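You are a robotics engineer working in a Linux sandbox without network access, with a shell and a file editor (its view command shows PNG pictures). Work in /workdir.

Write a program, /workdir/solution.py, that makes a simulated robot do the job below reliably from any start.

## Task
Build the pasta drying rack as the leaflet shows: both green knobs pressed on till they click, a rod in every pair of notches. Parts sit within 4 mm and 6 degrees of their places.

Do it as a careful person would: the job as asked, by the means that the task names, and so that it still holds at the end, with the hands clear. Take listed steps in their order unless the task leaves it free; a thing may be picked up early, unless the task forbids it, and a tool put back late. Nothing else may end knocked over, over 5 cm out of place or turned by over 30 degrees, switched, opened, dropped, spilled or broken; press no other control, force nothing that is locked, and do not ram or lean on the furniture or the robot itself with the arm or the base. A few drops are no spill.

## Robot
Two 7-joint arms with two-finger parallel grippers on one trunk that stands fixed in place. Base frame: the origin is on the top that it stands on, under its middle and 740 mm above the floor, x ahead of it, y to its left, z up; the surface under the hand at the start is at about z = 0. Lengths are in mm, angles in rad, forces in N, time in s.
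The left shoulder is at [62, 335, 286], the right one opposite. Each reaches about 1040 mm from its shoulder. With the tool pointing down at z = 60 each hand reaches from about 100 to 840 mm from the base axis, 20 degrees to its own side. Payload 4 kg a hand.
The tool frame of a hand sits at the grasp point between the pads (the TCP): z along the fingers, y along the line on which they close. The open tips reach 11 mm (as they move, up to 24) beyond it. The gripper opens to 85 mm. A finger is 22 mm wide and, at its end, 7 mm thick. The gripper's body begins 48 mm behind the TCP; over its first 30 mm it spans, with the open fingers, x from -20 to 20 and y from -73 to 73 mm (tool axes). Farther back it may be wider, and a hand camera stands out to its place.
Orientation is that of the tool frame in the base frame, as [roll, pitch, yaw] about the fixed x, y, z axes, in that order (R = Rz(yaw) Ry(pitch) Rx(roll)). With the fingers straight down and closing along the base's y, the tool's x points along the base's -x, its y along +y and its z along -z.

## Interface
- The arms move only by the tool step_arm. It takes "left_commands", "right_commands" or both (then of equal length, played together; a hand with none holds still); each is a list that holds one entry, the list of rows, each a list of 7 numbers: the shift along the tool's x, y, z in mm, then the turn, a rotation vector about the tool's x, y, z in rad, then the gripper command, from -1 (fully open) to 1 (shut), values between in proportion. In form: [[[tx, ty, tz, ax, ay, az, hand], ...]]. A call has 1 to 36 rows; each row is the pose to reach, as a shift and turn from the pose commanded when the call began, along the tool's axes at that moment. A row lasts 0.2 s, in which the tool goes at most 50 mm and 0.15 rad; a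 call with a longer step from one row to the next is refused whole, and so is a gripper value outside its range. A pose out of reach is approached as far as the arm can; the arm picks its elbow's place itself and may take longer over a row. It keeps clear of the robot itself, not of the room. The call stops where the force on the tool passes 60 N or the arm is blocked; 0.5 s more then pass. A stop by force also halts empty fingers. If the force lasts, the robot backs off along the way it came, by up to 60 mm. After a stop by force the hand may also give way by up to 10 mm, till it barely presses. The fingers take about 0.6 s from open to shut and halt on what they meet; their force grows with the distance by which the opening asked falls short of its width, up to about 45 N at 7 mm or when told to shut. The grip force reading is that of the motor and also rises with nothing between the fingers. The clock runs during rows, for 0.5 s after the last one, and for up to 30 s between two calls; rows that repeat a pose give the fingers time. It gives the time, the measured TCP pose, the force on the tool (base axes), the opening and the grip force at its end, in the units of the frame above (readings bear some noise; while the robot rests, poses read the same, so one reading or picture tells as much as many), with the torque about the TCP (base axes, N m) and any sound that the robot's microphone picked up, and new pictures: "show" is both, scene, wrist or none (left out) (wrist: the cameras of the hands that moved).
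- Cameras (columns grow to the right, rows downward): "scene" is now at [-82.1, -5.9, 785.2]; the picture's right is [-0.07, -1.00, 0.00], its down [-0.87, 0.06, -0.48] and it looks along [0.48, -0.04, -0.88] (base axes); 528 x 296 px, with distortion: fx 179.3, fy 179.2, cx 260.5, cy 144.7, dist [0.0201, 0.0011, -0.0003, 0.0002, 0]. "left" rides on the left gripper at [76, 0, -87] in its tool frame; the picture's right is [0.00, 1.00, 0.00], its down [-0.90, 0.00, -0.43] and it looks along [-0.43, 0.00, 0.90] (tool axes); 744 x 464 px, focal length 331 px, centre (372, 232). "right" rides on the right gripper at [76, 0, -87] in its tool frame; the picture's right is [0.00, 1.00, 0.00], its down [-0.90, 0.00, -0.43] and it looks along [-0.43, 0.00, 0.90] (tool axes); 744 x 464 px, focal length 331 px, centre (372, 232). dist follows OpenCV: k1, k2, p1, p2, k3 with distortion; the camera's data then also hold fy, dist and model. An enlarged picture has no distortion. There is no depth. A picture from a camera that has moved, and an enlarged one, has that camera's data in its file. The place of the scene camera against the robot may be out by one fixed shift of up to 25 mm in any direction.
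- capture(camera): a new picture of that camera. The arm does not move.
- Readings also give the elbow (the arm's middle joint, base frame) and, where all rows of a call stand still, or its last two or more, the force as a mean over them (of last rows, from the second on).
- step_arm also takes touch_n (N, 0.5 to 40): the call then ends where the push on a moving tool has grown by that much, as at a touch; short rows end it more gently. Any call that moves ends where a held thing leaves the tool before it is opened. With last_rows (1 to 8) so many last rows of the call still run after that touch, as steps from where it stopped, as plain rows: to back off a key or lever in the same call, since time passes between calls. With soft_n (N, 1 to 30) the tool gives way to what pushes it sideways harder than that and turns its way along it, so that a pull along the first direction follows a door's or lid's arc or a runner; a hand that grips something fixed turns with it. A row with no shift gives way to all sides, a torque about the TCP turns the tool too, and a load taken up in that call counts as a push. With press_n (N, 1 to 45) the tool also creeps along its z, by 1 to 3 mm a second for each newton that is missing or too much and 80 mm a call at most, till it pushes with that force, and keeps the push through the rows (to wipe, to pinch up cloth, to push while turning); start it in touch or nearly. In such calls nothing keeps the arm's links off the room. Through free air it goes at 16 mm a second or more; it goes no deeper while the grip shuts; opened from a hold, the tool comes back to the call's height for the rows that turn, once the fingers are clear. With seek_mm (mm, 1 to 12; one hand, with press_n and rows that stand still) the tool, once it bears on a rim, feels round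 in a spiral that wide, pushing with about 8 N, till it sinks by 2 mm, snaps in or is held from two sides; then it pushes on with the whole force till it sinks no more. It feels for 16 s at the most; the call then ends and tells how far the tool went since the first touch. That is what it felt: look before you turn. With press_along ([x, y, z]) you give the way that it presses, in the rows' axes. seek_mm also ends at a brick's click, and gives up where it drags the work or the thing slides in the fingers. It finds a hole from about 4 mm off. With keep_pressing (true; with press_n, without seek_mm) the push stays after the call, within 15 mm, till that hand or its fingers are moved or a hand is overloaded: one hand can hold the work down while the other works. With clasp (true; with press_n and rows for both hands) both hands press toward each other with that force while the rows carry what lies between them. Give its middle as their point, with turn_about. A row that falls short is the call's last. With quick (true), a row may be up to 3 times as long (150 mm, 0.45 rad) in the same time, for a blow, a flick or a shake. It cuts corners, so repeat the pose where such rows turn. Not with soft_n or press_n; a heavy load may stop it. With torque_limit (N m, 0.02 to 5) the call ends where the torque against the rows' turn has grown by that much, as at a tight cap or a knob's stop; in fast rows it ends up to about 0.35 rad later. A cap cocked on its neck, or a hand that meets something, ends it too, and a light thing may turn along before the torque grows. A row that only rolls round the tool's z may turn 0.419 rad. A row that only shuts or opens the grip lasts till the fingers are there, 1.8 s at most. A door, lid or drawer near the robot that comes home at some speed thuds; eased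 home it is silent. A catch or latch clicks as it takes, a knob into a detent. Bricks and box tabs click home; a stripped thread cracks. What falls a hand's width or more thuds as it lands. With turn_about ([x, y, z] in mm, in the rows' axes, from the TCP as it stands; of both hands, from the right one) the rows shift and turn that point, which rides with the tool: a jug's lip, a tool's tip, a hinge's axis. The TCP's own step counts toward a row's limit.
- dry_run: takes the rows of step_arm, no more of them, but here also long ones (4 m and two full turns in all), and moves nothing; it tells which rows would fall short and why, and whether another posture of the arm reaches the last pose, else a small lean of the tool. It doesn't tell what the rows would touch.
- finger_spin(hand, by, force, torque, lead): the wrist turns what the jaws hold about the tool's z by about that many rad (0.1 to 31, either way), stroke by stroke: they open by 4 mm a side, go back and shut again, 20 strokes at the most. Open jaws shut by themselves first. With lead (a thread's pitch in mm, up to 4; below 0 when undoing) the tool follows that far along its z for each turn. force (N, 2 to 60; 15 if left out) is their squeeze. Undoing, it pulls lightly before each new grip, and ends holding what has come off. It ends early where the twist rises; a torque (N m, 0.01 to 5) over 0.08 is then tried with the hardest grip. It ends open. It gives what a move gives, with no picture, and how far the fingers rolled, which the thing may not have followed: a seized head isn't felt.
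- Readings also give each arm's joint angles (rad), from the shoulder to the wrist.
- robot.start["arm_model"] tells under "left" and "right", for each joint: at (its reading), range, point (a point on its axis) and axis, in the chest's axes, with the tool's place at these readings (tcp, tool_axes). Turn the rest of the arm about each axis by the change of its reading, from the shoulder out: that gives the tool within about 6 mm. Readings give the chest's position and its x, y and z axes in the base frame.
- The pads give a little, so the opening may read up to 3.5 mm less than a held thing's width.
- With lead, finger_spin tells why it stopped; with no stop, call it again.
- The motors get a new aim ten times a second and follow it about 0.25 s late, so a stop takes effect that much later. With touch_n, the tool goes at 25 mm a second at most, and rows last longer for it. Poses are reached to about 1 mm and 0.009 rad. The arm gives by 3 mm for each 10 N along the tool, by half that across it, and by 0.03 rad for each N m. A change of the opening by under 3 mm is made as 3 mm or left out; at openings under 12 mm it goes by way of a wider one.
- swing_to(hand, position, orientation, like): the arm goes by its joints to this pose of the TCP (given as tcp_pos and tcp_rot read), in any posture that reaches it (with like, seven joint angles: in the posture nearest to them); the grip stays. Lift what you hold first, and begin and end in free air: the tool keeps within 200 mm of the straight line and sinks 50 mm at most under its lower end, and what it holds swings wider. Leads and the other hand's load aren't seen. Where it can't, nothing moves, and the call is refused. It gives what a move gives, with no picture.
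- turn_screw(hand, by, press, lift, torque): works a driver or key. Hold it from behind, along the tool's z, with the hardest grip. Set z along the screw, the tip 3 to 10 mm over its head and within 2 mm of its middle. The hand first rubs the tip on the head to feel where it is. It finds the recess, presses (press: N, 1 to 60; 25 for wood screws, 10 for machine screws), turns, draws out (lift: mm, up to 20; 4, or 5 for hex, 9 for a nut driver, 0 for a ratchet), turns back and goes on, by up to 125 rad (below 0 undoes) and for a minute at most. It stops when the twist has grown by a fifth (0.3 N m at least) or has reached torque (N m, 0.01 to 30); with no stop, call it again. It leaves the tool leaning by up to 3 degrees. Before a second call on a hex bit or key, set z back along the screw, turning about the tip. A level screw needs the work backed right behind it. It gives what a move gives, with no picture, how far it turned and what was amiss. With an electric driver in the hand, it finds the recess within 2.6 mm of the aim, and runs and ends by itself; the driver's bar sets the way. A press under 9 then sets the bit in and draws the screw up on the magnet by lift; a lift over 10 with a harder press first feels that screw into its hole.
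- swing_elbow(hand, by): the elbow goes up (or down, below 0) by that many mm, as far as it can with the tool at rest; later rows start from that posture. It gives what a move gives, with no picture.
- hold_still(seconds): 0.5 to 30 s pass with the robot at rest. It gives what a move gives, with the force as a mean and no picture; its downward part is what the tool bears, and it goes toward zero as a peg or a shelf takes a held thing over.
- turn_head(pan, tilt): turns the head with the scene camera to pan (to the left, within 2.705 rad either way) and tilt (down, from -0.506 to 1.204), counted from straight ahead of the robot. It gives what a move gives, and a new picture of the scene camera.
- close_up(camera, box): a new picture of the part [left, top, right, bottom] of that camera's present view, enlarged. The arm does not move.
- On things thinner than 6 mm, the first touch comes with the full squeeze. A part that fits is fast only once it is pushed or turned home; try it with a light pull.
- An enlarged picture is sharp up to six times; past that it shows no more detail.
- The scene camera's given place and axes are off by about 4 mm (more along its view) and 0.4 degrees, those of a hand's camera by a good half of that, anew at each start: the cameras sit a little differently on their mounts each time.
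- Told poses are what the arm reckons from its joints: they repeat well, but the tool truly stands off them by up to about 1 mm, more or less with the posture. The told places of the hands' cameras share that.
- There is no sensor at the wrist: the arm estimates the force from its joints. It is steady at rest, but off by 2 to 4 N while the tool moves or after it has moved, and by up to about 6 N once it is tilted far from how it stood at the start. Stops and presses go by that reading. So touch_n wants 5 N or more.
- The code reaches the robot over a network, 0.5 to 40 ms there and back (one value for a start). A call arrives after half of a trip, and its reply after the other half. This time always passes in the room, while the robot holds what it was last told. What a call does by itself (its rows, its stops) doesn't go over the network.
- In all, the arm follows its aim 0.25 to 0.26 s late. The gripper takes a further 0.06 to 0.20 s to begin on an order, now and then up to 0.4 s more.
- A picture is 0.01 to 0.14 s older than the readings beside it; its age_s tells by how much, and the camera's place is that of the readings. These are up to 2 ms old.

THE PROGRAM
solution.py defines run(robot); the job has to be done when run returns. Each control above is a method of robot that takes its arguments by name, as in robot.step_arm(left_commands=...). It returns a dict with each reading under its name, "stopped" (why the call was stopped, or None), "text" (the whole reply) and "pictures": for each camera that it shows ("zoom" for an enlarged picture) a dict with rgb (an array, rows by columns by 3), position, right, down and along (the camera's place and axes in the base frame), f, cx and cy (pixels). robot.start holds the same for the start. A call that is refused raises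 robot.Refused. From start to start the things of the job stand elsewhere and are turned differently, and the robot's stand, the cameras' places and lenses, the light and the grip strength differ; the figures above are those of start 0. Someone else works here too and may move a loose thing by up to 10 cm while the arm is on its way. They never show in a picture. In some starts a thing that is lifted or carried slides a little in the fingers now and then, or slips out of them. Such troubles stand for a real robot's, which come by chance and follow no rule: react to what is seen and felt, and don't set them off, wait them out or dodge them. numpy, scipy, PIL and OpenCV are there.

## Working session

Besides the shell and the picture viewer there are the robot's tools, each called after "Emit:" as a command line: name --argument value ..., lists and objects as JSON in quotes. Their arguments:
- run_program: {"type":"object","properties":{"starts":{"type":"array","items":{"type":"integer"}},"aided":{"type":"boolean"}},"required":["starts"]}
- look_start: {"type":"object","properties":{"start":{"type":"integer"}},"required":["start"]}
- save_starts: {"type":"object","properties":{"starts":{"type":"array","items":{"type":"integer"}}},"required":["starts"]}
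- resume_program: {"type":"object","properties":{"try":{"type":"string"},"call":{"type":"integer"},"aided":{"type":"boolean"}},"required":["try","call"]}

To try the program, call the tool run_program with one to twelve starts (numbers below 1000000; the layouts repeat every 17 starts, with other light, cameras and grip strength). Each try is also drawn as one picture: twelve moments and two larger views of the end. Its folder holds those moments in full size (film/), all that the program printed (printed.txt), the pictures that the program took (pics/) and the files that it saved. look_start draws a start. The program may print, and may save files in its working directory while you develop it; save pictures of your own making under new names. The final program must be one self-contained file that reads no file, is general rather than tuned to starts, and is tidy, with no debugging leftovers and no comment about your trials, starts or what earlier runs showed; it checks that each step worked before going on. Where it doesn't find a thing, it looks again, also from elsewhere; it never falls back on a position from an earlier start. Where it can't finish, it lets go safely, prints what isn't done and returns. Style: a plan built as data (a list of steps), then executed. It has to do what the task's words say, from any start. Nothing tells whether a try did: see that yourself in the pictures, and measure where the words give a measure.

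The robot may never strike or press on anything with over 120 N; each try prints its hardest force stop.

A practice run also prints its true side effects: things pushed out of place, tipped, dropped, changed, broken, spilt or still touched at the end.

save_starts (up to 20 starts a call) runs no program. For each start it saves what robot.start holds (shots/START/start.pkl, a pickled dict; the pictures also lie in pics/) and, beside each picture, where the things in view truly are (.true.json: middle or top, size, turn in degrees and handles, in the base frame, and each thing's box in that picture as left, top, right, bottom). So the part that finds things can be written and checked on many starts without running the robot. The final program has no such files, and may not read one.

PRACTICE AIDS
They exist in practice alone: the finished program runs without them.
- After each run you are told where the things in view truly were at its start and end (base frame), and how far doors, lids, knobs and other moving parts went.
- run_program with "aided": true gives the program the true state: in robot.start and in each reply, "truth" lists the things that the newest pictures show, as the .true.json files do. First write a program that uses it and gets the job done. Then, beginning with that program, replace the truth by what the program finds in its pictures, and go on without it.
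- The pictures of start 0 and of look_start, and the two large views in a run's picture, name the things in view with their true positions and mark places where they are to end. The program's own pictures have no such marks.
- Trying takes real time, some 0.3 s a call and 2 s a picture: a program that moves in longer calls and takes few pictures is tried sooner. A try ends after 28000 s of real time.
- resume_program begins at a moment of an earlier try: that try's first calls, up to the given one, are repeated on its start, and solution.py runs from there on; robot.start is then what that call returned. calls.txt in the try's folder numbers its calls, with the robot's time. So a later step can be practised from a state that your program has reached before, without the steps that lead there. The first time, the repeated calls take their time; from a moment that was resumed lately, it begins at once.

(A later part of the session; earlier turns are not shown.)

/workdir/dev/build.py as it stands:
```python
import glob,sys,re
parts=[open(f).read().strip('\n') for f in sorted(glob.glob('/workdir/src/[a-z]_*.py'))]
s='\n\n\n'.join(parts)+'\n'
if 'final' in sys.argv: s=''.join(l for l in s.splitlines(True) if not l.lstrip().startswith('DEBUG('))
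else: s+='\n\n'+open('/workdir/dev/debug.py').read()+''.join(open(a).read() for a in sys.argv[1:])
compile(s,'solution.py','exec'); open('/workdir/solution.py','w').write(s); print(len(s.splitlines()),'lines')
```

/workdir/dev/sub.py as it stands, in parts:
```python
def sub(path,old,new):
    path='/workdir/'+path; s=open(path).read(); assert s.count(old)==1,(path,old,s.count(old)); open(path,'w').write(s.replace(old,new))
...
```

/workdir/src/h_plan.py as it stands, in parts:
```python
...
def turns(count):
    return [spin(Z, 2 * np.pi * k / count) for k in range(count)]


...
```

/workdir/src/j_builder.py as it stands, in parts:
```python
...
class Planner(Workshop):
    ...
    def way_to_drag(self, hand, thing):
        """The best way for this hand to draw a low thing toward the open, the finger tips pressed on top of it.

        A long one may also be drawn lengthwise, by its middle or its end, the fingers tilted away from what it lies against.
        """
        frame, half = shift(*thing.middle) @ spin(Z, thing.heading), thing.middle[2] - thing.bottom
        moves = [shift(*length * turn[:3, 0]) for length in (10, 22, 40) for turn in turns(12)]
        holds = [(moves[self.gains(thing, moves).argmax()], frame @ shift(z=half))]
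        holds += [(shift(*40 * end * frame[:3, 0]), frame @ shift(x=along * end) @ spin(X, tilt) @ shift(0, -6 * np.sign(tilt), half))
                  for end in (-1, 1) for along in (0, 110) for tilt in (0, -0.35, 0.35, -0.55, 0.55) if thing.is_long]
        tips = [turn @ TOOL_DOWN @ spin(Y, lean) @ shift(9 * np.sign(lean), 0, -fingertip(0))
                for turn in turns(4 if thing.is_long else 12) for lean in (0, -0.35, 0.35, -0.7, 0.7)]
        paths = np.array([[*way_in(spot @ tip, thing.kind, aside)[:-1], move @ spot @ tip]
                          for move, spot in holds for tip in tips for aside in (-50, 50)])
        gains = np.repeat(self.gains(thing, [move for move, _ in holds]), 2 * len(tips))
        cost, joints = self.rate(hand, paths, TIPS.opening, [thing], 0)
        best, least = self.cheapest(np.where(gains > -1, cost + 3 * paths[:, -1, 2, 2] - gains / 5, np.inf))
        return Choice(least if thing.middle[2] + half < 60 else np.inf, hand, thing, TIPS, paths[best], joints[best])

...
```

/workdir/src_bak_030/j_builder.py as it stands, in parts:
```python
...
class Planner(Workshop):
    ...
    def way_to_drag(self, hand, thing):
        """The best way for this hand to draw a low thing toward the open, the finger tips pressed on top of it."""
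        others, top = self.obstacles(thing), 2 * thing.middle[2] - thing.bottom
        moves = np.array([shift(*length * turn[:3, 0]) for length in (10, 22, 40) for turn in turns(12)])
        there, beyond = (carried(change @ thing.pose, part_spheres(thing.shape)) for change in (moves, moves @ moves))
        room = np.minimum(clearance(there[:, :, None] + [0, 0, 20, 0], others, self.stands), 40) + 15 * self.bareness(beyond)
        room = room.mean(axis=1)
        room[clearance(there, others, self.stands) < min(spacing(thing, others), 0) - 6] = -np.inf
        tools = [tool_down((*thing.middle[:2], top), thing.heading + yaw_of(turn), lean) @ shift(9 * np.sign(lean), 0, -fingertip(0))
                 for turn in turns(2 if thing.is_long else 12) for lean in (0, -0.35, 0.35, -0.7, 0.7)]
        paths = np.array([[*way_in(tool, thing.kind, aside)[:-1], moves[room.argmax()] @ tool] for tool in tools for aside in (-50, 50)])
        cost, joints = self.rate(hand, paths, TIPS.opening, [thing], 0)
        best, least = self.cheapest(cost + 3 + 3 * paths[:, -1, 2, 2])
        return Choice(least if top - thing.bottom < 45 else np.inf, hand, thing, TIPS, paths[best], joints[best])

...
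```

```bash
cd /workdir && cat src/f_hand.py src/g_motion.py; cat dev/mc.sh dev/resume.py dev/lint.py
```

```text
# ----------------------------------------------------------------------------
# One arm with its gripper and camera
# ----------------------------------------------------------------------------

FULL_OPENING = 85.0
GIVE = 0.3  # mm that the arm yields for each newton
SLIPPED = "the part has slipped"


class Hand:
    """Moves one arm in base-frame poses and takes pictures with its camera."""

    def __init__(self, robot, name, readings):
        self.robot, self.name, self.readings = robot, name, readings
        chest = pose(readings["chest position"], np.array(readings["chest axes"], float).T)
        self.arm = Kinematics(readings["arm_model"][name], chest)
        self.side = np.sign(self.arm.shoulder[1])
        self.aim = self.pose
        self.opening = min(self.width, FULL_OPENING)
        self.camera = Camera(table_tint(readings["pictures"][name]["rgb"]))
        self.held, self.grasp, self.grip = None, None, None
        self.clicked = False

    @property
    def pose(self):
        turn = Rotation.from_euler("xyz", self.readings[self.name + "_tcp_rot"]).as_matrix()
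        return pose(self.readings[self.name + "_tcp_pos"], turn)

    @property
    def joints(self):
        return np.array(self.readings[self.name + "_joint angles"], float)

    @property
    def width(self):
        return float(self.readings[self.name + "_width"])

    @property
    def force(self):
        return np.array(self.readings[self.name + "_force"], float)

    @property
    def has_lost_hold(self):
        return self.held is not None and self.width < 4

    @property
    def has_slipped(self):
        return self.held is not None and self.width < self.grasp.width - 5

    def call(self, control, **arguments):
        try:
            return getattr(self.robot, control)(**arguments)
        except self.robot.Refused as refusal:
            raise Trouble(f"{control} was refused") from refusal

    def note(self, reply, aim=None):
        """Keeps the readings of a reply; returns why the call stopped, if it did."""
        self.readings.update({key: value for key, value in reply.items() if key != "pictures"})
        self.clicked |= any(line.startswith("heard") and ("snap" in line or "click" in line) for line in reply["text"].splitlines())
        DEBUG('reply', self, reply)
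        if aim is not None:
            distance, angle = gap(aim, self.pose)
            self.aim = self.pose if reply["stopped"] or distance > 2.5 or angle > 0.02 else aim
        return reply["stopped"]

    def is_at(self, target):
        distance, angle = gap(target, self.pose)
        return distance < 4 and angle < 0.03

    def row(self, target):
        change = inverse(self.aim) @ target
        return [*change[:3, 3].tolist(), *turn_of(change).tolist(), 1 - 2 * self.opening / FULL_OPENING]

    def play(self, rows, aim, **options):
        return self.note(self.call("step_arm", **{self.name + "_commands": [rows]}, **options), aim)

    def follow(self, poses, **options):
        """Moves through the poses, a row for each; returns why it stopped, if it did."""
        poses = list(poses)
        while poses:
            rows, last = [], self.aim
            while poses and len(rows) < 34 and gap(self.aim, last)[1] < 2.6:
                distance, angle = gap(last, poses[0])
                share = 1 / max(distance / 48, angle / 0.145, 1)
                last = poses.pop(0) if share == 1 else blend(last, poses[0], share)
                rows.append(self.row(last))
            stopped = self.play(rows, last, **options)
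            if stopped or not self.is_at(last):
                return stopped
        return None

    def go(self, target, speed=40.0, rest=0, **options):
        """A straight move, at speed mm a row; returns why it stopped, if it did."""
        distance, angle = gap(self.aim, target)
        count = int(max(distance / speed, angle / 0.12)) + 1
        return self.follow([blend(self.aim, target, k / count) for k in range(1, count + 1)] + [target] * rest, **options)

    def move(self, target, speed=40.0, rest=0):
        """A straight move that has to get there."""
        for _ in range(2):
            if self.go(target, speed, rest):
                break
            if self.is_at(target):
                return
        raise Trouble(SLIPPED if self.has_slipped else "a move fell short")

    def swing(self, target, joints):
        """A move by the joints, into the posture nearest to the given one."""
        angles = Rotation.from_matrix(target[:3, :3]).as_euler("xyz")
        reply = self.call("swing_to", hand=self.name, position=target[:3, 3].tolist(), orientation=angles.tolist(), like=joints.tolist())
        if self.note(reply, target):
            raise Trouble("a move was stopped")

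    def can_reach(self, targets):
        """The posture in which the arm, going on from its present one, reaches the last target; None if it can't."""
        joints = self.joints[None]
        for target in targets:
            joints, reached = self.arm.polish(target[None], joints, rounds=8)
            if not reached[0] or self.arm.slack(joints)[0] < 0.05:
                return None
        return joints[0]

    def set_opening(self, opening):
        self.opening = opening
        return self.go(self.aim, rest=2)

    def press(self, force):
        """Creeps down till it pushes with this force, then eases off."""
        self.play([self.row(self.aim)] * 8, None, press_n=force, press_along=(-self.aim[2, :3]).tolist())
        self.aim = self.pose
        self.go(shift(z=GIVE * max(self.force[2] - 4, 0)) @ self.aim)
        self.aim = self.pose

    def wait(self, seconds=0.5):
        self.note(self.call("hold_still", seconds=seconds))

    def look(self):
        """A picture taken at rest."""
        self.wait()
        return View(self.call("capture", camera=self.name)["pictures"][self.name], self.width, self.camera)

    def zoom(self, view, points, margin=8.0):
        """An enlarged picture of these points, with a margin in mm; None if they are out of the picture."""
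        points = np.atleast_2d(points)
        pixels = view.project(points)
        if not view.inside(pixels.mean(axis=0), -10):
            return None
        pad = margin * view.focal / view.depth(points).min()
        share = np.clip(((np.ptp(pixels, axis=0) + 2 * pad) / view.size).max(), 1 / 5, 0.8)
        half = view.size * share / 2
        centre = np.clip((pixels.min(axis=0) + pixels.max(axis=0)) / 2, half, view.size - half)
        box = np.r_[centre - half, centre + half]
        zoomed = View(self.call("close_up", camera=self.name, box=box.tolist())["pictures"]["zoom"], self.width, self.camera)
        zoomed.table = view.table + [0, 0, exposure_step(view, zoomed, box)]
        return zoomed
# ----------------------------------------------------------------------------
# Moving without touching anything
# ----------------------------------------------------------------------------

TRAVEL_MARGIN = 25.0
ELBOW_SWINGS = np.array([0.0, -0.45, 0.45])
PADS = shift(z=12)
TRUNK = np.r_[np.linspace((0, 0, 0, 48), (0, 0, 180, 48), 7), np.linspace((-15, 0, 220, 48), (-82, 0, 785, 70), 10)]


def hand_spheres(width):
    """Spheres (x, y, z, radius) round the fingers, the gripper, its camera and the wrist, in the tool frame."""
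    half, tip = width / 2, fingertip(width)
    finger = np.concatenate(
        [np.linspace((x, half + 3.5, tip - 3.5, 3.5), (x, half + 3.5, tip - 35, 3.5), 5) for x in (-7.5, 0, 7.5)]
        + [np.linspace((x, half + 9.5, tip - 11, 5), (x, half + 9.5, tip - 41, 5), 4) for x in (-3.5, 3.5)]
        + [np.linspace((x, half + 20, tip - 51, 14), (x, 58, -76, 16), 4) for x in (-4, 4)]
        + [[(x, half + y, tip, 0) for x in (-11, 11) for y in (0, 7)], [(0, 14, -68, 21), (0, 34, -78, 22)]])
    body = np.concatenate([np.linspace((0, 0, -110, 42), (0, 0, -275, 48), 6), [(0, 0, -WRIST_TO_TCP, 60)],
                           [(-40, 0, -96, 21), (-40, 0, -112, 21), (58, 0, -104, 19), (76, 0, -99, 20), (88, 0, -101, 20)],
                           np.linspace((56, -28, -151, 26), (56, 28, -151, 26), 3)])
    return np.r_[finger, finger * [1, -1, 1, 1], body]


def part_spheres(shape):
    """Spheres along the longest axis of a part."""
    low, high = shape.bounds
    half = (high - low) / 2
    radius = np.linalg.norm(np.sort(half)[:2])
    along = np.eye(3)[half.argmax()] * max(half.max() - 0.6 * radius, 0)
    count = int(half.max() / 7) + 1
    return np.c_[np.linspace(low + half - along, low + half + along, count), np.full(count, radius)]


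def carried(tools, spheres):
    """The spheres, given in the tool frame, at each of the tool poses."""
    centres = spheres[:, :3] @ tools[:, :3, :3].transpose(0, 2, 1) + tools[:, None, :3, 3]
    return np.concatenate([centres, np.broadcast_to(spheres[:, 3:], (*centres.shape[:2], 1))], axis=2)


def hanging_spheres(hand):
    """Spheres, in the tool frame, over where the held part would pass if its longer end sank."""
    angles = -np.sign(hand.grip[0, 3]) * np.linspace(0, 1.2, 8)
    grips = np.array([PADS @ spin(Y, angle) @ inverse(PADS) @ hand.grip for angle in angles])
    return carried(grips, part_spheres(hand.held.shape)).reshape(-1, 4)


def link_spheres(points):
    """Spheres round the upper arm and the forearm, from each posture's joint points."""
    shoulder, elbow, wrist = (np.c_[points[:, j], np.full(len(points), r)] for j, r in ((1, 60), (3, 58), (5, 50)))
    return np.stack([*np.linspace(shoulder, elbow, 7)[2:], *np.linspace(elbow, wrist, 6)[1:-1]], axis=1)


def stand_spheres(hand):
    """Spheres round the fixed stand of an arm and its shoulder."""
    x, y, z = hand.arm.shoulder
    return np.r_[np.linspace((x, y, 0, 54), (x, y, z - 90, 54), 7), [(x, y, z - 15, 82), (x, y, z + 50, 75)]]


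def clearance(spheres, things, balls=None):
    """For each set of spheres, its least distance from the things and from other spheres."""
    centres = spheres[..., :3].reshape(-1, 3)
    least = np.full(len(centres), np.inf)
    for thing in things:
        least = np.minimum(least, thing.shape.distance(apply(inverse(thing.pose), centres)))
    if balls is not None:
        least = np.minimum(least, (cdist(centres, balls[:, :3]) - balls[:, 3]).min(axis=1))
    return (least.reshape(spheres.shape[:-1]) - spheres[..., 3]).min(axis=-1)


def spacing(part, things):
    """How far a part is from the nearest of the things."""
    return clearance(carried(part.pose[None], part_spheres(part.shape)), things)[0]


def lowest(spheres):
    return (spheres[..., 2] - spheres[..., 3]).min(axis=-1)


class Way:
    """The search for a way between two postures of an arm.

    The way keeps clear of everything by a margin that grows away from its ends; where it is narrow, by a share of that.
    A round rod can swivel between the pads, so it isn't carried low over tall things, except those that are under it at an end.
    """

    def __init__(self, arms, hand, goal):
        self.arms, self.hand, self.share = arms, hand, 1.0
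        self.ends = np.array([hand.joints, goal])
        self.end_points, gaps = self.points(self.ends), arms.gaps(hand, self.ends)
        self.allowed = np.minimum(0.7 * gaps, gaps - 3)
        others = arms.obstacles(hand.held) if hand.held and hand.held.kind == "rod" else []
        self.tall = [thing for thing in others if thing.middle[2] > 70 and self.can_hang(self.ends, [thing]).all()]

    def points(self, joints):
        return self.hand.arm.forward(np.array(joints))[0][:, :3, 3]

    def can_hang(self, joints, things):
        return clearance(carried(self.hand.arm.forward(joints)[0], hanging_spheres(self.hand)), things) > 5

    def distances(self, some, others):
        return cdist(self.points(some), self.points(others)) / 200 + cdist(some, others)

    def is_clear(self, joints):
        away = np.maximum(cdist(self.points(joints), self.end_points) - 15, 0)[..., None]
        margin = np.minimum(np.maximum(self.allowed, 0) + 0.15 * away, TRAVEL_MARGIN)
        wanted = self.share * margin + np.minimum(self.allowed + 0.3 * away, 0)
        clear = (self.arms.gaps(self.hand, joints) >= wanted.min(axis=1)).all(axis=1)
        return clear & self.can_hang(joints, self.tall) if self.tall and self.share > 0.7 else clear

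    def advance(self, start, end):
        """The end posture if the straight way to it is free, else one well short of where it is blocked."""
        joints = self.hand.arm.between(start, end, 15, 0.07)
        clear = self.is_clear(joints)
        return end if clear.all() else joints[int(0.7 * clear.argmin())]

    def detours(self):
        """Postures above the line between the ends, scattered round it, and drawn lengthwise from the start."""
        hand, random = self.hand, self.arms.random
        along = hand.pose[:3, :3] @ Thing(hand.held.kind, hand.grip).axis if hand.held else hand.pose[:3, 0]
        lifts = [(share, Z * height) for share in np.linspace(0, 1, 5) for height in range(50, 400, 60)]
        draws = [(0, along * length + Z * height) for length in range(-270, 271, 60) for height in (-25, 0, 120, 240)]
        sizes = np.minimum(random.uniform(0.15, 1.8, (300, 1)), 1)
        scattered = zip(random.uniform(-0.5, 1.5, 300).clip(0, 1), sizes * random.uniform((-170, -170, -30), (170, 170, 330), (300, 3)))
        shares, moves = (np.array(column) for column in zip(*lifts, *draws, *scattered))
        joints = self.ends[0] + shares[:, None] * (self.ends[1] - self.ends[0])
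        tools = hand.arm.forward(joints)[0]
        tools[:, :3, 3] += moves
        tools[-150:, :3, :3] = Rotation.from_rotvec(sizes[-150:] * random.normal(0, 0.2, (150, 3))).as_matrix() @ tools[-150:, :3, :3]
        joints, reached = hand.arm.polish(tools, joints)
        return joints[reached & (hand.arm.slack(joints) > 0.08) & (tools[:, 2, 3] < 620)]

    def variants(self, count):
        """Postures at random round both ends, the tool pointing more or less down."""
        arm, random = self.hand.arm, self.arms.random
        joints = self.ends[random.integers(2, size=count)] + random.normal(0, [0.3, 0.3, 0.1, 0.3, 0.3, 0.3, 0.9], (count, 7))
        return joints[(arm.slack(joints) > 0.08) & (arm.forward(joints)[0][:, 2, 2] < -0.6)]

    def shortest(self, stops):
        """The shortest free way that goes by some of these postures, roomy ones by choice; None if none is found."""
        tightness = 40 / np.r_[99, 99, np.clip(self.arms.room(self.hand, stops), TRAVEL_MARGIN, 99)]
        nodes, cleared = np.r_[self.ends, stops], set()
        cost = self.distances(nodes, nodes) * (tightness + tightness[:, None]) + 0.8
        for _ in range(250):
            previous, path = dijkstra(cost, indices=1, return_predecessors=True)[1], [0]
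            if previous[0] < 0:
                break
            while path[-1] != 1:
                path.append(previous[path[-1]])
            for leg in zip(path, path[1:]):
                if leg not in cleared and not np.array_equal(self.advance(*nodes[list(leg)]), nodes[leg[1]]):
                    cost[leg] = cost[leg[::-1]] = 0
                    break
                cleared.add(leg)
            else:
                return nodes[path]
        return None

    def threaded(self, targets):
        """A way found by growing free branches from both ends toward the targets till two meet; None if none do."""
        trees = [[[end]] for end in self.ends]
        for target in targets:
            tips = []
            for tree in sorted(trees, key=len):
                branch = tree[self.distances([target], [branch[-1] for branch in tree]).argmin()]
                target = self.advance(branch[-1], target)
                if np.array_equal(target, branch[-1]):
                    break
                tree.append(branch + [target])
                tips.append(target)
            if len(tips) == 2 and np.array_equal(*tips):
                return np.array(trees[0][-1] + trees[1][-1][-2::-1])
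        return None

    def find(self):
        """The postures at the corners of the way."""
        for self.share in (1.0, 0.8, 0.6, 0.45, 0.3, 0.2):
            if np.array_equal(self.advance(*self.ends), self.ends[1]):
                return self.ends
            detours = self.detours()
            way = self.shortest(detours[self.is_clear(detours)])
            if way is None:
                way = self.threaded(self.arms.random.permutation(np.r_[detours, self.variants(900)]))
                shorter = None if way is None else self.shortest(way[1:-1])
                way = way if shorter is None else shorter
            if way is not None:
                return way
        raise Trouble("there is no free way")


class Arms:
    """Both arms among the things on the table."""

    def __init__(self, robot):
        readings = dict(robot.start)
        self.hands = [Hand(robot, name, readings) for name in HANDS]
        self.things = [Thing("unseen", np.eye(4)), Thing("wall", np.eye(4))]
        self.stands = np.concatenate([TRUNK] + [stand_spheres(hand) for hand in self.hands])
        self.random = np.random.default_rng(0)

    def other(self, hand):
        return self.hands[hand is self.hands[0]]

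    def obstacles(self, *ignored):
        return [thing for thing in self.things if thing not in ignored]

    def load(self, hand):
        """Spheres round the hand and what it holds, in the tool frame."""
        spheres = hand_spheres(hand.width if hand.held else hand.opening)
        return np.r_[spheres, carried(hand.grip[None], part_spheres(hand.held.shape))[0]] if hand.held else spheres

    def gaps(self, hand, joints):
        """For each posture, three distances: of the load from the table and from all else, and of the links from all else."""
        other, things = self.other(hand), self.obstacles(hand.held)
        tools, points, _ = other.arm.forward(other.joints[None])
        rest = np.r_[link_spheres(points)[0], carried(tools, self.load(other)[-16:])[0], carried(tools, np.array([[0, 0, -40, 80]]))[0]]
        tools, points, _ = hand.arm.forward(joints)
        load, links = carried(tools, self.load(hand)), link_spheres(points)
        front, upper_arm = load[:, -36:, None], links[:, None, :3]
        own = np.linalg.norm((front - upper_arm)[..., :3], axis=3) - (front + upper_arm)[..., 3]
        return np.c_[lowest(load) - BOARD_TOP, np.minimum(clearance(load, things, np.r_[rest, self.stands]), own.min(axis=(1, 2))),
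                     clearance(links, things, np.r_[rest, TRUNK, stand_spheres(other)])]

    def room(self, hand, joints):
        return self.gaps(hand, joints).min(axis=1)

    def postures(self, hand, paths):
        """For each short path of tool poses: the best posture at its start, and a cost (infinite without one)."""
        count, length = paths.shape[:2]
        paths, swivels = np.repeat(paths, len(ELBOW_SWINGS), axis=0), np.tile(ELBOW_SWINGS, count)
        first, slack = hand.arm.solve(paths[:, 0], swivels)
        joints = first.copy()
        for k in range(length):
            alive = np.flatnonzero(slack > 0.06)
            if len(alive):
                joints[alive], reached = hand.arm.polish(paths[alive, k], joints[alive], rounds=4)
                links = link_spheres(hand.arm.forward(joints[alive])[1])
                free = clearance(links, self.obstacles(hand.held), np.r_[TRUNK, stand_spheres(self.other(hand))]) > 20
                slack[alive] = np.where(reached & free, np.minimum(slack[alive], hand.arm.slack(joints[alive])), -1)
        cost = np.where(slack > 0.06, 8 * np.maximum(0.35 - slack, 0) + 1.5 * np.abs(swivels), np.inf).reshape(count, -1)
        best = cost.argmin(axis=1)
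        return first.reshape(count, -1, 7)[np.arange(count), best], cost.min(axis=1)

    def travel(self, hand, target, joints=None, onward=()):
        """Takes the tool to the target through free air, into a posture from which it can reach the onward poses."""
        if joints is None:
            (joints,), (cost,) = self.postures(hand, np.array([[target, *onward]]))
            if not np.isfinite(cost):
                raise Trouble("a pose is out of reach")
        distance, angle = gap(hand.pose, target)
        near = distance < 260 and angle < 0.6 and hand.can_reach([target, *onward]) is not None
        route = Way(self, hand, hand.can_reach([target]) if near else joints).find()
        DEBUG('route', hand, route)
        for leg, (start, end) in enumerate(zip(route, route[1:]), 2):
            tools = hand.arm.forward(hand.arm.between(start, end, 40, 0.125))[0]
            if leg == len(route):
                tools[-1] = target
            if hand.follow(tools[1:]):
                raise Trouble(SLIPPED if hand.has_slipped else "a move was stopped")
            if not hand.is_at(tools[-1]):
                self.swing(hand, tools[-1], end)
        if hand.can_reach(onward or [target]) is None:
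            self.swing(hand, target, joints)

    def swing(self, hand, target, joints):
        """Takes the arm by its joints, along a free way, into this posture at the target."""
        route = Way(self, hand, joints).find()
        DEBUG('route', hand, route)
        for tool, posture in zip([*hand.arm.forward(route)[0][1:-1], target], route[1:]):
            hand.swing(tool, posture)

    def park(self, hand):
        """Takes a hand out of the other one's way."""
        spot = tool_down((130, 670 * hand.side, 400), 0.6 * hand.side)
        if not hand.is_at(spot):
            self.travel(hand, spot)

    def rate(self, hand, paths, opening, ignored, floor):
        """For each path of tool poses: a cost (infinite if the hand would touch or not reach), and its first posture."""
        spheres = carried(paths.reshape(-1, 4, 4), hand_spheres(opening))
        room = clearance(spheres, self.obstacles(*ignored), self.stands).reshape(len(paths), -1).min(axis=1)
        height = lowest(spheres).reshape(len(paths), -1).min(axis=1)
        wrists = paths[..., :3, 3] - WRIST_TO_TCP * paths[..., :3, 2]
        in_front = (wrists[..., 0] > np.where(wrists[..., 1] * hand.side > 450, -200, 0)).all(axis=1)
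        free = (room > 0.5) & (height > floor + 0.8) & in_front
        cost, joints = np.full(len(paths), np.inf), np.zeros((len(paths), 7))
        if free.any():
            joints[free], cost[free] = self.postures(hand, paths[free])
        turning, slant = 0.12 * np.abs(joints - hand.joints)[:, 4:].max(axis=1), 7 * np.abs(paths[:, 0, 2, 1])
        return cost + 4 * ramp(-room, -14, 0) + 0.7 * (height < BOARD_TOP + 1) + turning + slant, joints
#!/bin/bash
# mc.sh kinds from to
export OMP_NUM_THREADS=1 OPENBLAS_NUM_THREADS=1; m=$((($2+$3)/2))
timeout 560 python3 /workdir/dev/sim.py $1 $2 $m > /tmp/s1.out 2>&1 &
timeout 560 python3 /workdir/dev/sim.py $1 $m $3 > /tmp/s2.out 2>&1; wait
cat /tmp/s1.out /tmp/s2.out | awk '{print $1,$3}' | sort | uniq -c; grep -h "FAIL\|!\|Error" /tmp/s1.out /tmp/s2.out | cut -c1-220
# resume.py RUN T : dev build that goes on from the state dumped at robot time T; prints the call number
import sys,glob,base64,subprocess,pickle
run,t=sys.argv[1],int(sys.argv[2])
raw=open(f'/workdir/runs/{run}/state_{t:04d}.pkl','rb').read(); st=pickle.loads(raw)
calls=[l.split() for l in open(f'/workdir/runs/{run}/calls.txt')]
last=[c for c in calls if float(c[1])<=st['t']+0.06][-1]; print('call',last,'state time',st['t'])
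tail=f'''

import base64
_ST=pickle.loads(base64.b64decode({base64.b64encode(raw)!r}))
class _Proxy:
    def __init__(s,r):
        s._r=r; s.start={{**_ST['readings'],**r.hold_still(seconds=0.5)}}
        s.start['pictures']={{n:r.capture(camera=n)['pictures'][n] for n in HANDS}}
    def __getattr__(s,k): return getattr(s._r,k)
_binit=Builder.__init__
def _binit2(b,robot):
    _binit(b,_Proxy(robot))
    b.things=[Thing(k,p) for k,p in _ST['things']]; b.built={{k:b.things[i] for k,i in _ST['built'].items()}}
    for h,(tb,c),hs in zip(b.hands,_ST['cams'],_ST['hands']):
        h.camera.table,h.camera.correction=tb,c; h.opening=hs['opening']
        if hs['held'] is not None: h.held,h.grip,h.grasp=b.things[hs['held']],hs['grip'],Grasp(**hs['grasp'])
    b.clicked={{k for k in b.built if k.startswith('knob')}}; b.has_lifted=True; b.back_off()
Builder.__init__=_binit2; Builder.tune_cameras=lambda s:None
_CUT[:]=[{sys.argv[3] if len(sys.argv)>3 else 6},9999]
'''
if len(sys.argv)>4: tail+=f'PLAN_DONE={sys.argv[4]!r}\n_carry0=Builder.carry_out\ndef _carry1(b,step):\n    if step.name==PLAN_DONE: raise _Cut\n    _carry0(b,step)\nBuilder.carry_out=_carry1\n'
open('/tmp/resume_tail.py','w').write(tail)
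subprocess.run(['python3','/workdir/dev/build.py','/tmp/resume_tail.py',*sys.argv[5:]])
import ast,re,collections
s=open('/workdir/solution.py').read(); t=ast.parse(s)
names=collections.Counter(re.findall(r'[A-Za-z_]\w*',s))
for n in ast.walk(t):
    if isinstance(n,(ast.FunctionDef,ast.ClassDef)) and names[n.name]<2: print('unused def',n.name)
    if isinstance(n,ast.Name) and isinstance(n.ctx,ast.Store) and names[n.id]<2: print('unused name',n.id,n.lineno)
    if isinstance(n,ast.Attribute) and isinstance(n.ctx,ast.Store) and names[n.attr]<2: print('unused attr',n.attr,n.lineno)
    if isinstance(n,ast.alias) and names[n.asname or n.name]<2: print('unused import',n.name)
    if isinstance(n,ast.FunctionDef):
        loads={m.id for m in ast.walk(n) if isinstance(m,ast.Name) and isinstance(m.ctx,ast.Load)}
        for m in ast.walk(n):
            if isinstance(m,ast.Name) and isinstance(m.ctx,ast.Store) and m.id not in loads and m.id!='_': print('unused local',n.name,m.id)
        for a in n.args.args:
            if a.arg not in loads and a.arg!='self': print('unused arg',n.name,a.arg)
print('long',[(i+1,len(l)) for i,l in enumerate(s.splitlines()) if len(l)>135])
print([l for l in s.splitlines() if re.search(r'DEBUG|open\(|pickle|truth|\btry \d|start \d',l)])
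```

```bash
cd /workdir && cp -r src /tmp/src_t4 && python3 - <<'E'
exec(open('dev/sub.py').read())
sub('src/j_builder.py',"turns(4 if thing.is_long else 12)","turns(2 if thing.is_long else 12)")
E
python3 dev/build.py && time SNUG=1 bash dev/mc.sh rod 0 34; cat dev/sub.py
```

```text
2418 lines
     11 FAIL rod
     23 OK rod
FAIL 5 rod rest 12 k 11 along -60 gap 2.1 layout 5 [223, 66, 6] -146 23s DRAGl:0,0,0.00 DRAGl:0,0,0.00 !no rod is seen that can be taken to its seat
FAIL 6 rod rest 12 k 9 along 80 gap 1.5 layout 6 [235, -14, 6] -9 21s DRAGl:0,0,0.00 !no rod is seen that can be taken to its seat
FAIL 7 rod rest 12 k 12 along 13 gap 3.1 layout 7 [290, -47, 6] -2 35s DRAGl:0,0,0.00 DRAGr:0,0,0.00 DRAGl:0,0,0.00 !no rod is seen that can be taken to its seat
FAIL 9 rod rest 12 k 9 along 11 gap 2.4 layout 9 [293, 75, 6] -175 17s DRAGr:0,0,0.00 DRAGl:0,0,0.00 !no rod is seen that can be taken to its seat
FAIL 10 rod rest 12 k 11 along -33 gap 3.3 layout 10 [237, 0, 6] 179 14s DRAGr:0,0,0.00 !no rod is seen that can be taken to its seat
FAIL 12 rod rest 12 k 10 along 47 gap 0.8 layout 12 [384, -91, 6] 12 6s !no rod is seen that can be taken to its seat
FAIL 23 rod rest 12 k 7 along 10 gap 0.5 layout 6 [305, -23, 6] -9 25s DRAGl:0,0,0.00 DRAGr:0,0,0.00 DRAGl:0,0,0.00 !no rod is seen that can be taken to its seat
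FAIL 26 rod rest 12 k 12 along -136 gap 0.3 layout 9 [160, -83, 6] 5 15s DRAGr:0,0,0.00 DRAGr:0,0,0.00 !no rod is seen that can be taken to its seat
FAIL 27 rod rest 12 k 7 along 35 gap 0.5 layout 10 [304, -4, 6] 179 24s DRAGr:0,0,0.00 DRAGr:0,0,0.00 DRAGr:0,0,0.00 DRAGr:0,0,0.00 !no rod is seen that can be taken to its seat
FAIL 31 rod rest 12 k 10 along 12 gap 2.7 layout 14 [322, -64, 6] 4 16s DRAGr:0,0,0.00 !no rod is seen that can be taken to its seat
FAIL 32 rod rest 12 k 12 along 34 gap 1.5 layout 15 [388, -39, 6] 31 23s DRAGr:0,0,0.00 DRAGr:0,0,0.00 DRAGr:0,0,0.00 !no rod is seen that can be taken to its seat
def sub(path,old,new):
    path='/workdir/'+path; s=open(path).read(); assert s.count(old)==1,(path,old,s.count(old)); open(path,'w').write(s.replace(old,new))
def between(path,start,end,new):
    path='/workdir/'+path; s=open(path).read(); a=s.index(start); b=s.index(end,a) if end else len(s); open(path,'w').write(s[:a]+new+s[b:])
real	9m14.097s
user	15m22.854s
sys	0m13.122s
```

```bash
cd /workdir && grep -n "BOARD_TOP\|LOW_FLOORS\|HIGH_FLOORS" src/*.py | head -30; cat src/e_search.py
```

```text
src/b_shapes.py:9:ROD_RADIUS, BOARD_TOP = 6.0, 8.0
src/e_search.py:9:LOW_FLOORS = {"base": [0], "post": [5], "arm": [5], "bar": [5], "knob": [4], "rod": [20, 4]}
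src/e_search.py:10:HIGH_FLOORS = {"post": [24], "arm": [24, RACK_TOP], "bar": [24, RACK_TOP], "knob": [24, RACK_TOP + 6], "rod": [34, RACK_TOP - 5]}
src/e_search.py:233:    for sighting in sorted(resting(Overview(views), {"base": 1}, LOW_FLOORS), key=lambda sighting: -sighting.fit.evidence)[:2]:
src/g_motion.py:221:        return np.c_[lowest(load) - BOARD_TOP, np.minimum(clearance(load, things, np.r_[rest, self.stands]), own.min(axis=(1, 2))),
src/g_motion.py:290:        return cost + 4 * ramp(-room, -14, 0) + 0.7 * (height < BOARD_TOP + 1) + turning + slant, joints
src/i_workshop.py:102:        places = [base.pose] + [sighting.fit.pose for sighting in resting(Overview(self.views), {"base": 1}, LOW_FLOORS)]
src/i_workshop.py:155:        sightings = list(resting(table, wanted, LOW_FLOORS))
src/i_workshop.py:158:            sightings += [*resting(rack, wanted, HIGH_FLOORS, 0.8), *leaning(rack, wanted, 0.8)]
src/i_workshop.py:162:            self.things += [Thing("holder", shift(z=BOARD_TOP - post.bottom) @ post.pose) for post in self.loose("post") if post.axis[2] > 0.98]
src/j_builder.py:66:        cost, joints = self.rate(hand, paths, grasp.opening, [thing], min(thing.bottom, BOARD_TOP))
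# ----------------------------------------------------------------------------
# Finding things anywhere on the table
# ----------------------------------------------------------------------------

CELL = 2.5
TABLE_AREA = np.array([(-80.0, -780.0), (660.0, 780.0)])
QUARTER = np.pi / 2
RACK_TOP = SLAB_TOP + SHOULDER + ARM_HEIGHT
LOW_FLOORS = {"base": [0], "post": [5], "arm": [5], "bar": [5], "knob": [4], "rod": [20, 4]}
HIGH_FLOORS = {"post": [24], "arm": [24, RACK_TOP], "bar": [24, RACK_TOP], "knob": [24, RACK_TOP + 6], "rod": [34, RACK_TOP - 5]}


@dataclass(eq=False)
class Rest:
    """One way for a thing to lie, how likely it is, and the turns about the vertical that its footprint leaves open."""
    kind: str
    turn: np.ndarray
    odds: float = 1.0
    headings: tuple = (0.0,)

    def placed(self, x, y, floor, heading):
        """The thing's pose with its middle over the point and its lowest point on the floor."""
        shape = SHAPES[self.kind]
        middle = apply(self.turn, np.mean(shape.parts[0].bounds, axis=0))
        bottom = apply(self.turn, np.concatenate(shape.hulls))[:, 2].min()
        return shift(x, y, floor) @ spin(Z, heading) @ shift(-middle[0], -middle[1], -bottom) @ self.turn

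    @property
    def size(self):
        return np.ptp(apply(self.turn, np.concatenate(SHAPES[self.kind].parts[0].hulls)), axis=0)


BOTH_WAYS = (0.0, np.pi)
RESTS = [Rest("base", np.eye(4)),
         Rest("post", np.eye(4), 1.0, (0.0, 0.52, 1.05)),
         Rest("post", spin(Y, QUARTER), 0.75, BOTH_WAYS),
         Rest("arm", np.eye(4)),
         Rest("arm", spin(X, QUARTER), 0.75, BOTH_WAYS),
         Rest("arm", spin(X, np.pi), 0.75),
         Rest("arm", spin(Y, QUARTER), 0.5, tuple(np.arange(12) * np.pi / 6)),
         Rest("bar", np.eye(4)),
         Rest("bar", spin(X, QUARTER), 0.6),
         Rest("knob", np.eye(4)),
         Rest("knob", spin(Y, KNOB_TILT), 0.9, tuple(np.arange(10) * np.pi / 5)),
         Rest("knob", spin(X, np.pi), 0.8),
         Rest("rod", np.eye(4))]


class Overview:
    """Pictures of an area, laid together as if seen from straight above.

    The known things are left out, all but the base, on which a part may lie.
    """

    def __init__(self, views, known=(), area=TABLE_AREA):
        self.views, self.known, self.origin = views, known, area[0]
        self.size = tuple(((area[1] - area[0]) / CELL).astype(int))
        self.open = [view.unhidden([thing for thing in known if thing.kind != "base"]) for view in views]
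        self.votes = {}

    def slice(self, colour, height):
        """From -1 to 1 for each cell: whether the pictures show this colour where it would be at this height."""
        if colour not in self.votes:
            self.votes[colour] = [np.dstack([(2 * view.like(colour) - 1) * mask, mask]).astype(np.float32)
                                  for view, mask in zip(self.views, self.open)]
        total = 0
        for view, votes in zip(self.views, self.votes[colour]):
            plane = inverse(view.camera)[:3] @ np.array([[CELL, 0, self.origin[0]], [0, CELL, self.origin[1]], [0, 0, height], [0, 0, 1]])
            lens = np.array([[view.focal, 0, view.centre[0]], [0, view.focal, view.centre[1]], [0, 0, 1]])
            total = total + cv2.warpPerspective(votes, lens @ plane, self.size, flags=cv2.INTER_LINEAR | cv2.WARP_INVERSE_MAP)
        return total[..., 0] / (total[..., 1] + 0.3)

    def patches(self, colour, heights, length, width, count):
        """The likeliest places (x, y, heading) of patches of this colour and size that stand out from their surroundings."""
        votes = np.mean([self.slice(colour, height) for height in heights], axis=0)
        reach = int(np.hypot(length, width) / 2 / CELL) + 7
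        dy, dx = np.mgrid[-reach:reach + 1, -reach:reach + 1] * CELL
        headings = np.arange(0, np.pi, 0.05 if length > 2 * width else 4)
        scores = []
        for heading in headings:
            along, across = dx * np.cos(heading) + dy * np.sin(heading), dy * np.cos(heading) - dx * np.sin(heading)
            outside = np.maximum(np.abs(along) - length / 2, np.abs(across) - width / 2)
            inner, ring = ramp(-outside, 0, CELL), (outside > 4) & (outside < 12)
            kernel = inner / inner.sum() - 0.5 * ring / ring.sum()
            scores.append(cv2.filter2D(votes, -1, kernel.astype(np.float32), borderType=cv2.BORDER_CONSTANT))
        best, heading = np.max(scores, axis=0), headings[np.argmax(scores, axis=0)]
        found = []
        while len(found) < count and best.max() > 0.25:
            row, column = np.unravel_index(best.argmax(), best.shape)
            found.append((*(self.origin + CELL * np.array([column, row])), heading[row, column]))
            blank = ((float(column), float(row)), (1.3 * length / CELL, (width + 22) / CELL), float(np.degrees(heading[row, column])))
            cv2.fillConvexPoly(best, cv2.boxPoints(blank).astype(np.int32), 0)
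        return found

    def sticks(self, colour, length, count):
        """The likeliest middles and directions of sticks of this colour and length that lean or hang."""
        corner, cell = np.r_[self.origin, 0], np.array([CELL, CELL, 8])
        volume = np.dstack([self.slice(colour, height).T for height in np.arange(40) * cell[2]])
        solid = corner + cell * np.argwhere(volume > 0.5)
        solid = solid[solid[:, 2] > 35]
        if not len(solid):
            return []
        ends = solid[np.random.default_rng(0).integers(len(solid), size=(2, 100000))]
        ends = ends[:, np.abs(np.linalg.norm(ends[1] - ends[0], axis=1) / length - 0.65) < 0.3]
        middles, axes = ends.mean(axis=0), unit(ends[1] - ends[0])
        lines = middles[:, None] + axes[:, None] * np.linspace(-0.45, 0.45, 15)[:, None] * length

        def votes(points):
            return map_coordinates(volume, np.moveaxis((points - corner) / cell, -1, 0), order=1, cval=-1).mean(axis=1)

        aside = 22 * unit(np.cross(axes, Z))[:, None]
        scores = votes(lines) - 0.25 * (votes(lines + aside) + votes(lines - aside))
        found = []
        while len(found) < count and scores.max(initial=0) > 0.5:
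            best = scores.argmax()
            found.append((middles[best], axes[best]))
            scores[np.linalg.norm(np.cross(middles - middles[best], axes[best]), axis=1) < 20] = 0
        return found


def best_views(views, shape, place, others=(), count=4):
    """The views that show most of the shape."""
    worth = [sum(len(t.points) for t in trace(view, shape, place, others)) for view in views]
    return [views[k] for k in np.argsort(worth)[::-1][:count] if worth[k] > 10]


def same_thing(a, b):
    """Whether two things of one material take up much the same room."""
    if a.shape.parts[0].colour != b.shape.parts[0].colour:
        return False
    near = cdist(*(apply(thing.pose, part_spheres(thing.shape)[:, :3]) * [1, 1, 0.5] for thing in (a, b))) < 17
    return max(near.any(axis=0).mean(), near.any(axis=1).mean()) > 0.5


def strongest(fits):
    return max(fits, key=lambda result: result.evidence)


def fit_sliding(thing, views, sigma, reach, others=(), frame=None, span=0):
    """Fits a thing and, if it is long, tries it up to span along its length too: little but its ends shows such a move."""
    result = fit(thing.shape, thing.pose, views, sigma, reach, others, frame)
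    if not thing.is_long or not span:
        return result
    axis = Thing(thing.kind, result.pose).axis
    slid = strongest(judge(thing.shape, shift(*axis * distance) @ result.pose, views, others)
                     for distance in np.arange(-span, span + 1, 6) if distance)
    slid = fit(thing.shape, slid.pose, views, sigma, 5, others, frame)
    return strongest([result, slid]) if slid.missed < result.missed - 5 else result


def fit_resting(thing, views, others, span=0):
    """Fits a thing that stands or lies on something, keeping it level but for the slope of a long one."""
    frame = shift(*thing.middle) @ spin(Z, thing.heading)
    sigma = [6, 6, 2.5, 0.002, 0.03, 0.08] if thing.is_lying else [6, 6, 2.5, 0.002, 0.002, 0.3]
    return fit_sliding(thing, views, sigma, 9, others, frame, span)


def fit_leaning(thing, views, others, reach):
    """Fits a long thing that may be tilted and rolled, as where it leans on something."""
    return fit_sliding(thing, views, [6, 6, 6, 0.05, 0.06, 0.06], reach, others, frame_along(thing.middle, thing.axis), 48)


def is_notched(rod, views, others):
    """Whether what looks like a rod is light and dark by turns, as are the strips that the rods lie on."""
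    points, steps = apply(rod.pose, np.outer(np.linspace(-120, 120, 61), X)), [0.0]
    for view in views:
        seen = view.sees(points, others)
        steps += list(np.diff(tints(view.sample(view.project(points)[None]))[0, seen, 2]))
    return np.median(np.abs(steps)) > 0.04


@dataclass
class Sighting:
    """A fit of a kind of thing, and how likely it is to lie like that."""
    kind: str
    odds: float
    fit: Fit


def resting(overview, wanted, floors, odds=1.0):
    """Sightings of each wanted kind, in each way it can lie, wherever there is a patch of its colour and size."""
    for rest in (rest for rest in RESTS if rest.kind in wanted):
        shape, (length, width, height) = SHAPES[rest.kind], rest.size
        for floor in floors[rest.kind]:
            heights = floor + height * np.array([0.25, 0.5, 0.75] if height > 50 else [0.6])
            for x, y, heading in overview.patches(shape.parts[0].colour, heights, length, width, wanted[rest.kind] + 3):
                starts = [Thing(rest.kind, rest.placed(x, y, floor, heading + turn)) for turn in rest.headings]
                views = best_views(overview.views, shape, starts[0].pose, overview.known)
                for start in starts if views else ():
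                    yield Sighting(rest.kind, odds * rest.odds, fit_resting(start, views, overview.known))


def leaning(overview, wanted, odds):
    """Sightings of each long kind that is wanted, wherever there is a slanting stick of its colour and length."""
    for kind in wanted:
        shape, rests = SHAPES[kind], [rest for rest in RESTS if rest.kind == kind and rest.size[0] > 100]
        for middle, axis in overview.sticks(shape.parts[0].colour, rests[0].size[0], wanted[kind] + 1) if rests else ():
            for rest, turn in ((rest, turn) for rest in rests for turn in rest.headings):
                start = Thing(kind, frame_along(middle, axis) @ rest.placed(0, 0, -rest.size[2] / 2, turn))
                views = best_views(overview.views, shape, start.pose, overview.known)
                yield Sighting(kind, odds * rest.odds, fit_leaning(start, views, overview.known, 9))


def likeliest(sightings, wanted, overview, doubted, least):
    """The things, so many of each kind at most, with the best support over the least. Each doubt of a place counts against it."""
    merit = {}
    for sighting in sorted(sightings, key=lambda sighting: -sighting.odds * sighting.fit.evidence):
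        thing, result = Thing(sighting.kind, sighting.fit.pose), sighting.fit
        if result.support < least or result.is_off_colour(0.3) or any(same_thing(thing, other) for other in [*overview.known, *merit]):
            continue
        if thing.kind != "rod" or not is_notched(thing, overview.views, overview.known):
            merit[thing] = result.support + 0.5 * sighting.odds - 0.3 * sum(same_thing(thing, other) for other in doubted)
            DEBUG('sight', thing, result, merit[thing])
    ranked = sorted(merit, key=merit.get, reverse=True)
    return [thing for kind, count in wanted.items() for thing in [t for t in ranked if t.kind == kind][:count]]


def find_leaflet(views):
    """The leaflet, which leans back from a long white strip on the table; None if it isn't seen."""
    shape, fits = SHAPES["leaflet"], [Fit(None)]
    for x, y, heading in Overview(views).patches("marble", [3], 420, 14, 4):
        away = heading + (np.pi if x * np.sin(heading) - y * np.cos(heading) > 0 else 0)
        foot = shift(x, y) @ spin(Z, away) @ shift(y=-6)
        fits.append(fit(shape, foot @ spin(X, np.pi / 3), views, [15, 8, 1, 0.02, 0.002, 0.04], 14, frame=foot))
    best = strongest(fits)
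    DEBUG('fit', 'leaflet', best)
    return Thing("leaflet", best.pose) if best.support > 0.4 else None


def first_base(cameras, views):
    """The base, with the cameras calibrated on it; None if it isn't seen."""
    before = [camera.correction for camera in cameras]
    for sighting in sorted(resting(Overview(views), {"base": 1}, LOW_FLOORS), key=lambda sighting: -sighting.fit.evidence)[:2]:
        base = Thing("base", sighting.fit.pose)
        calibrate(cameras, views, base, ())
        verdict = judge(base.shape, base.pose, views)
        DEBUG('fit', 'base', verdict)
        if verdict.support > 0.6:
            return base
        for camera, correction in zip(cameras, before):
            camera.correction = correction
    return None
```

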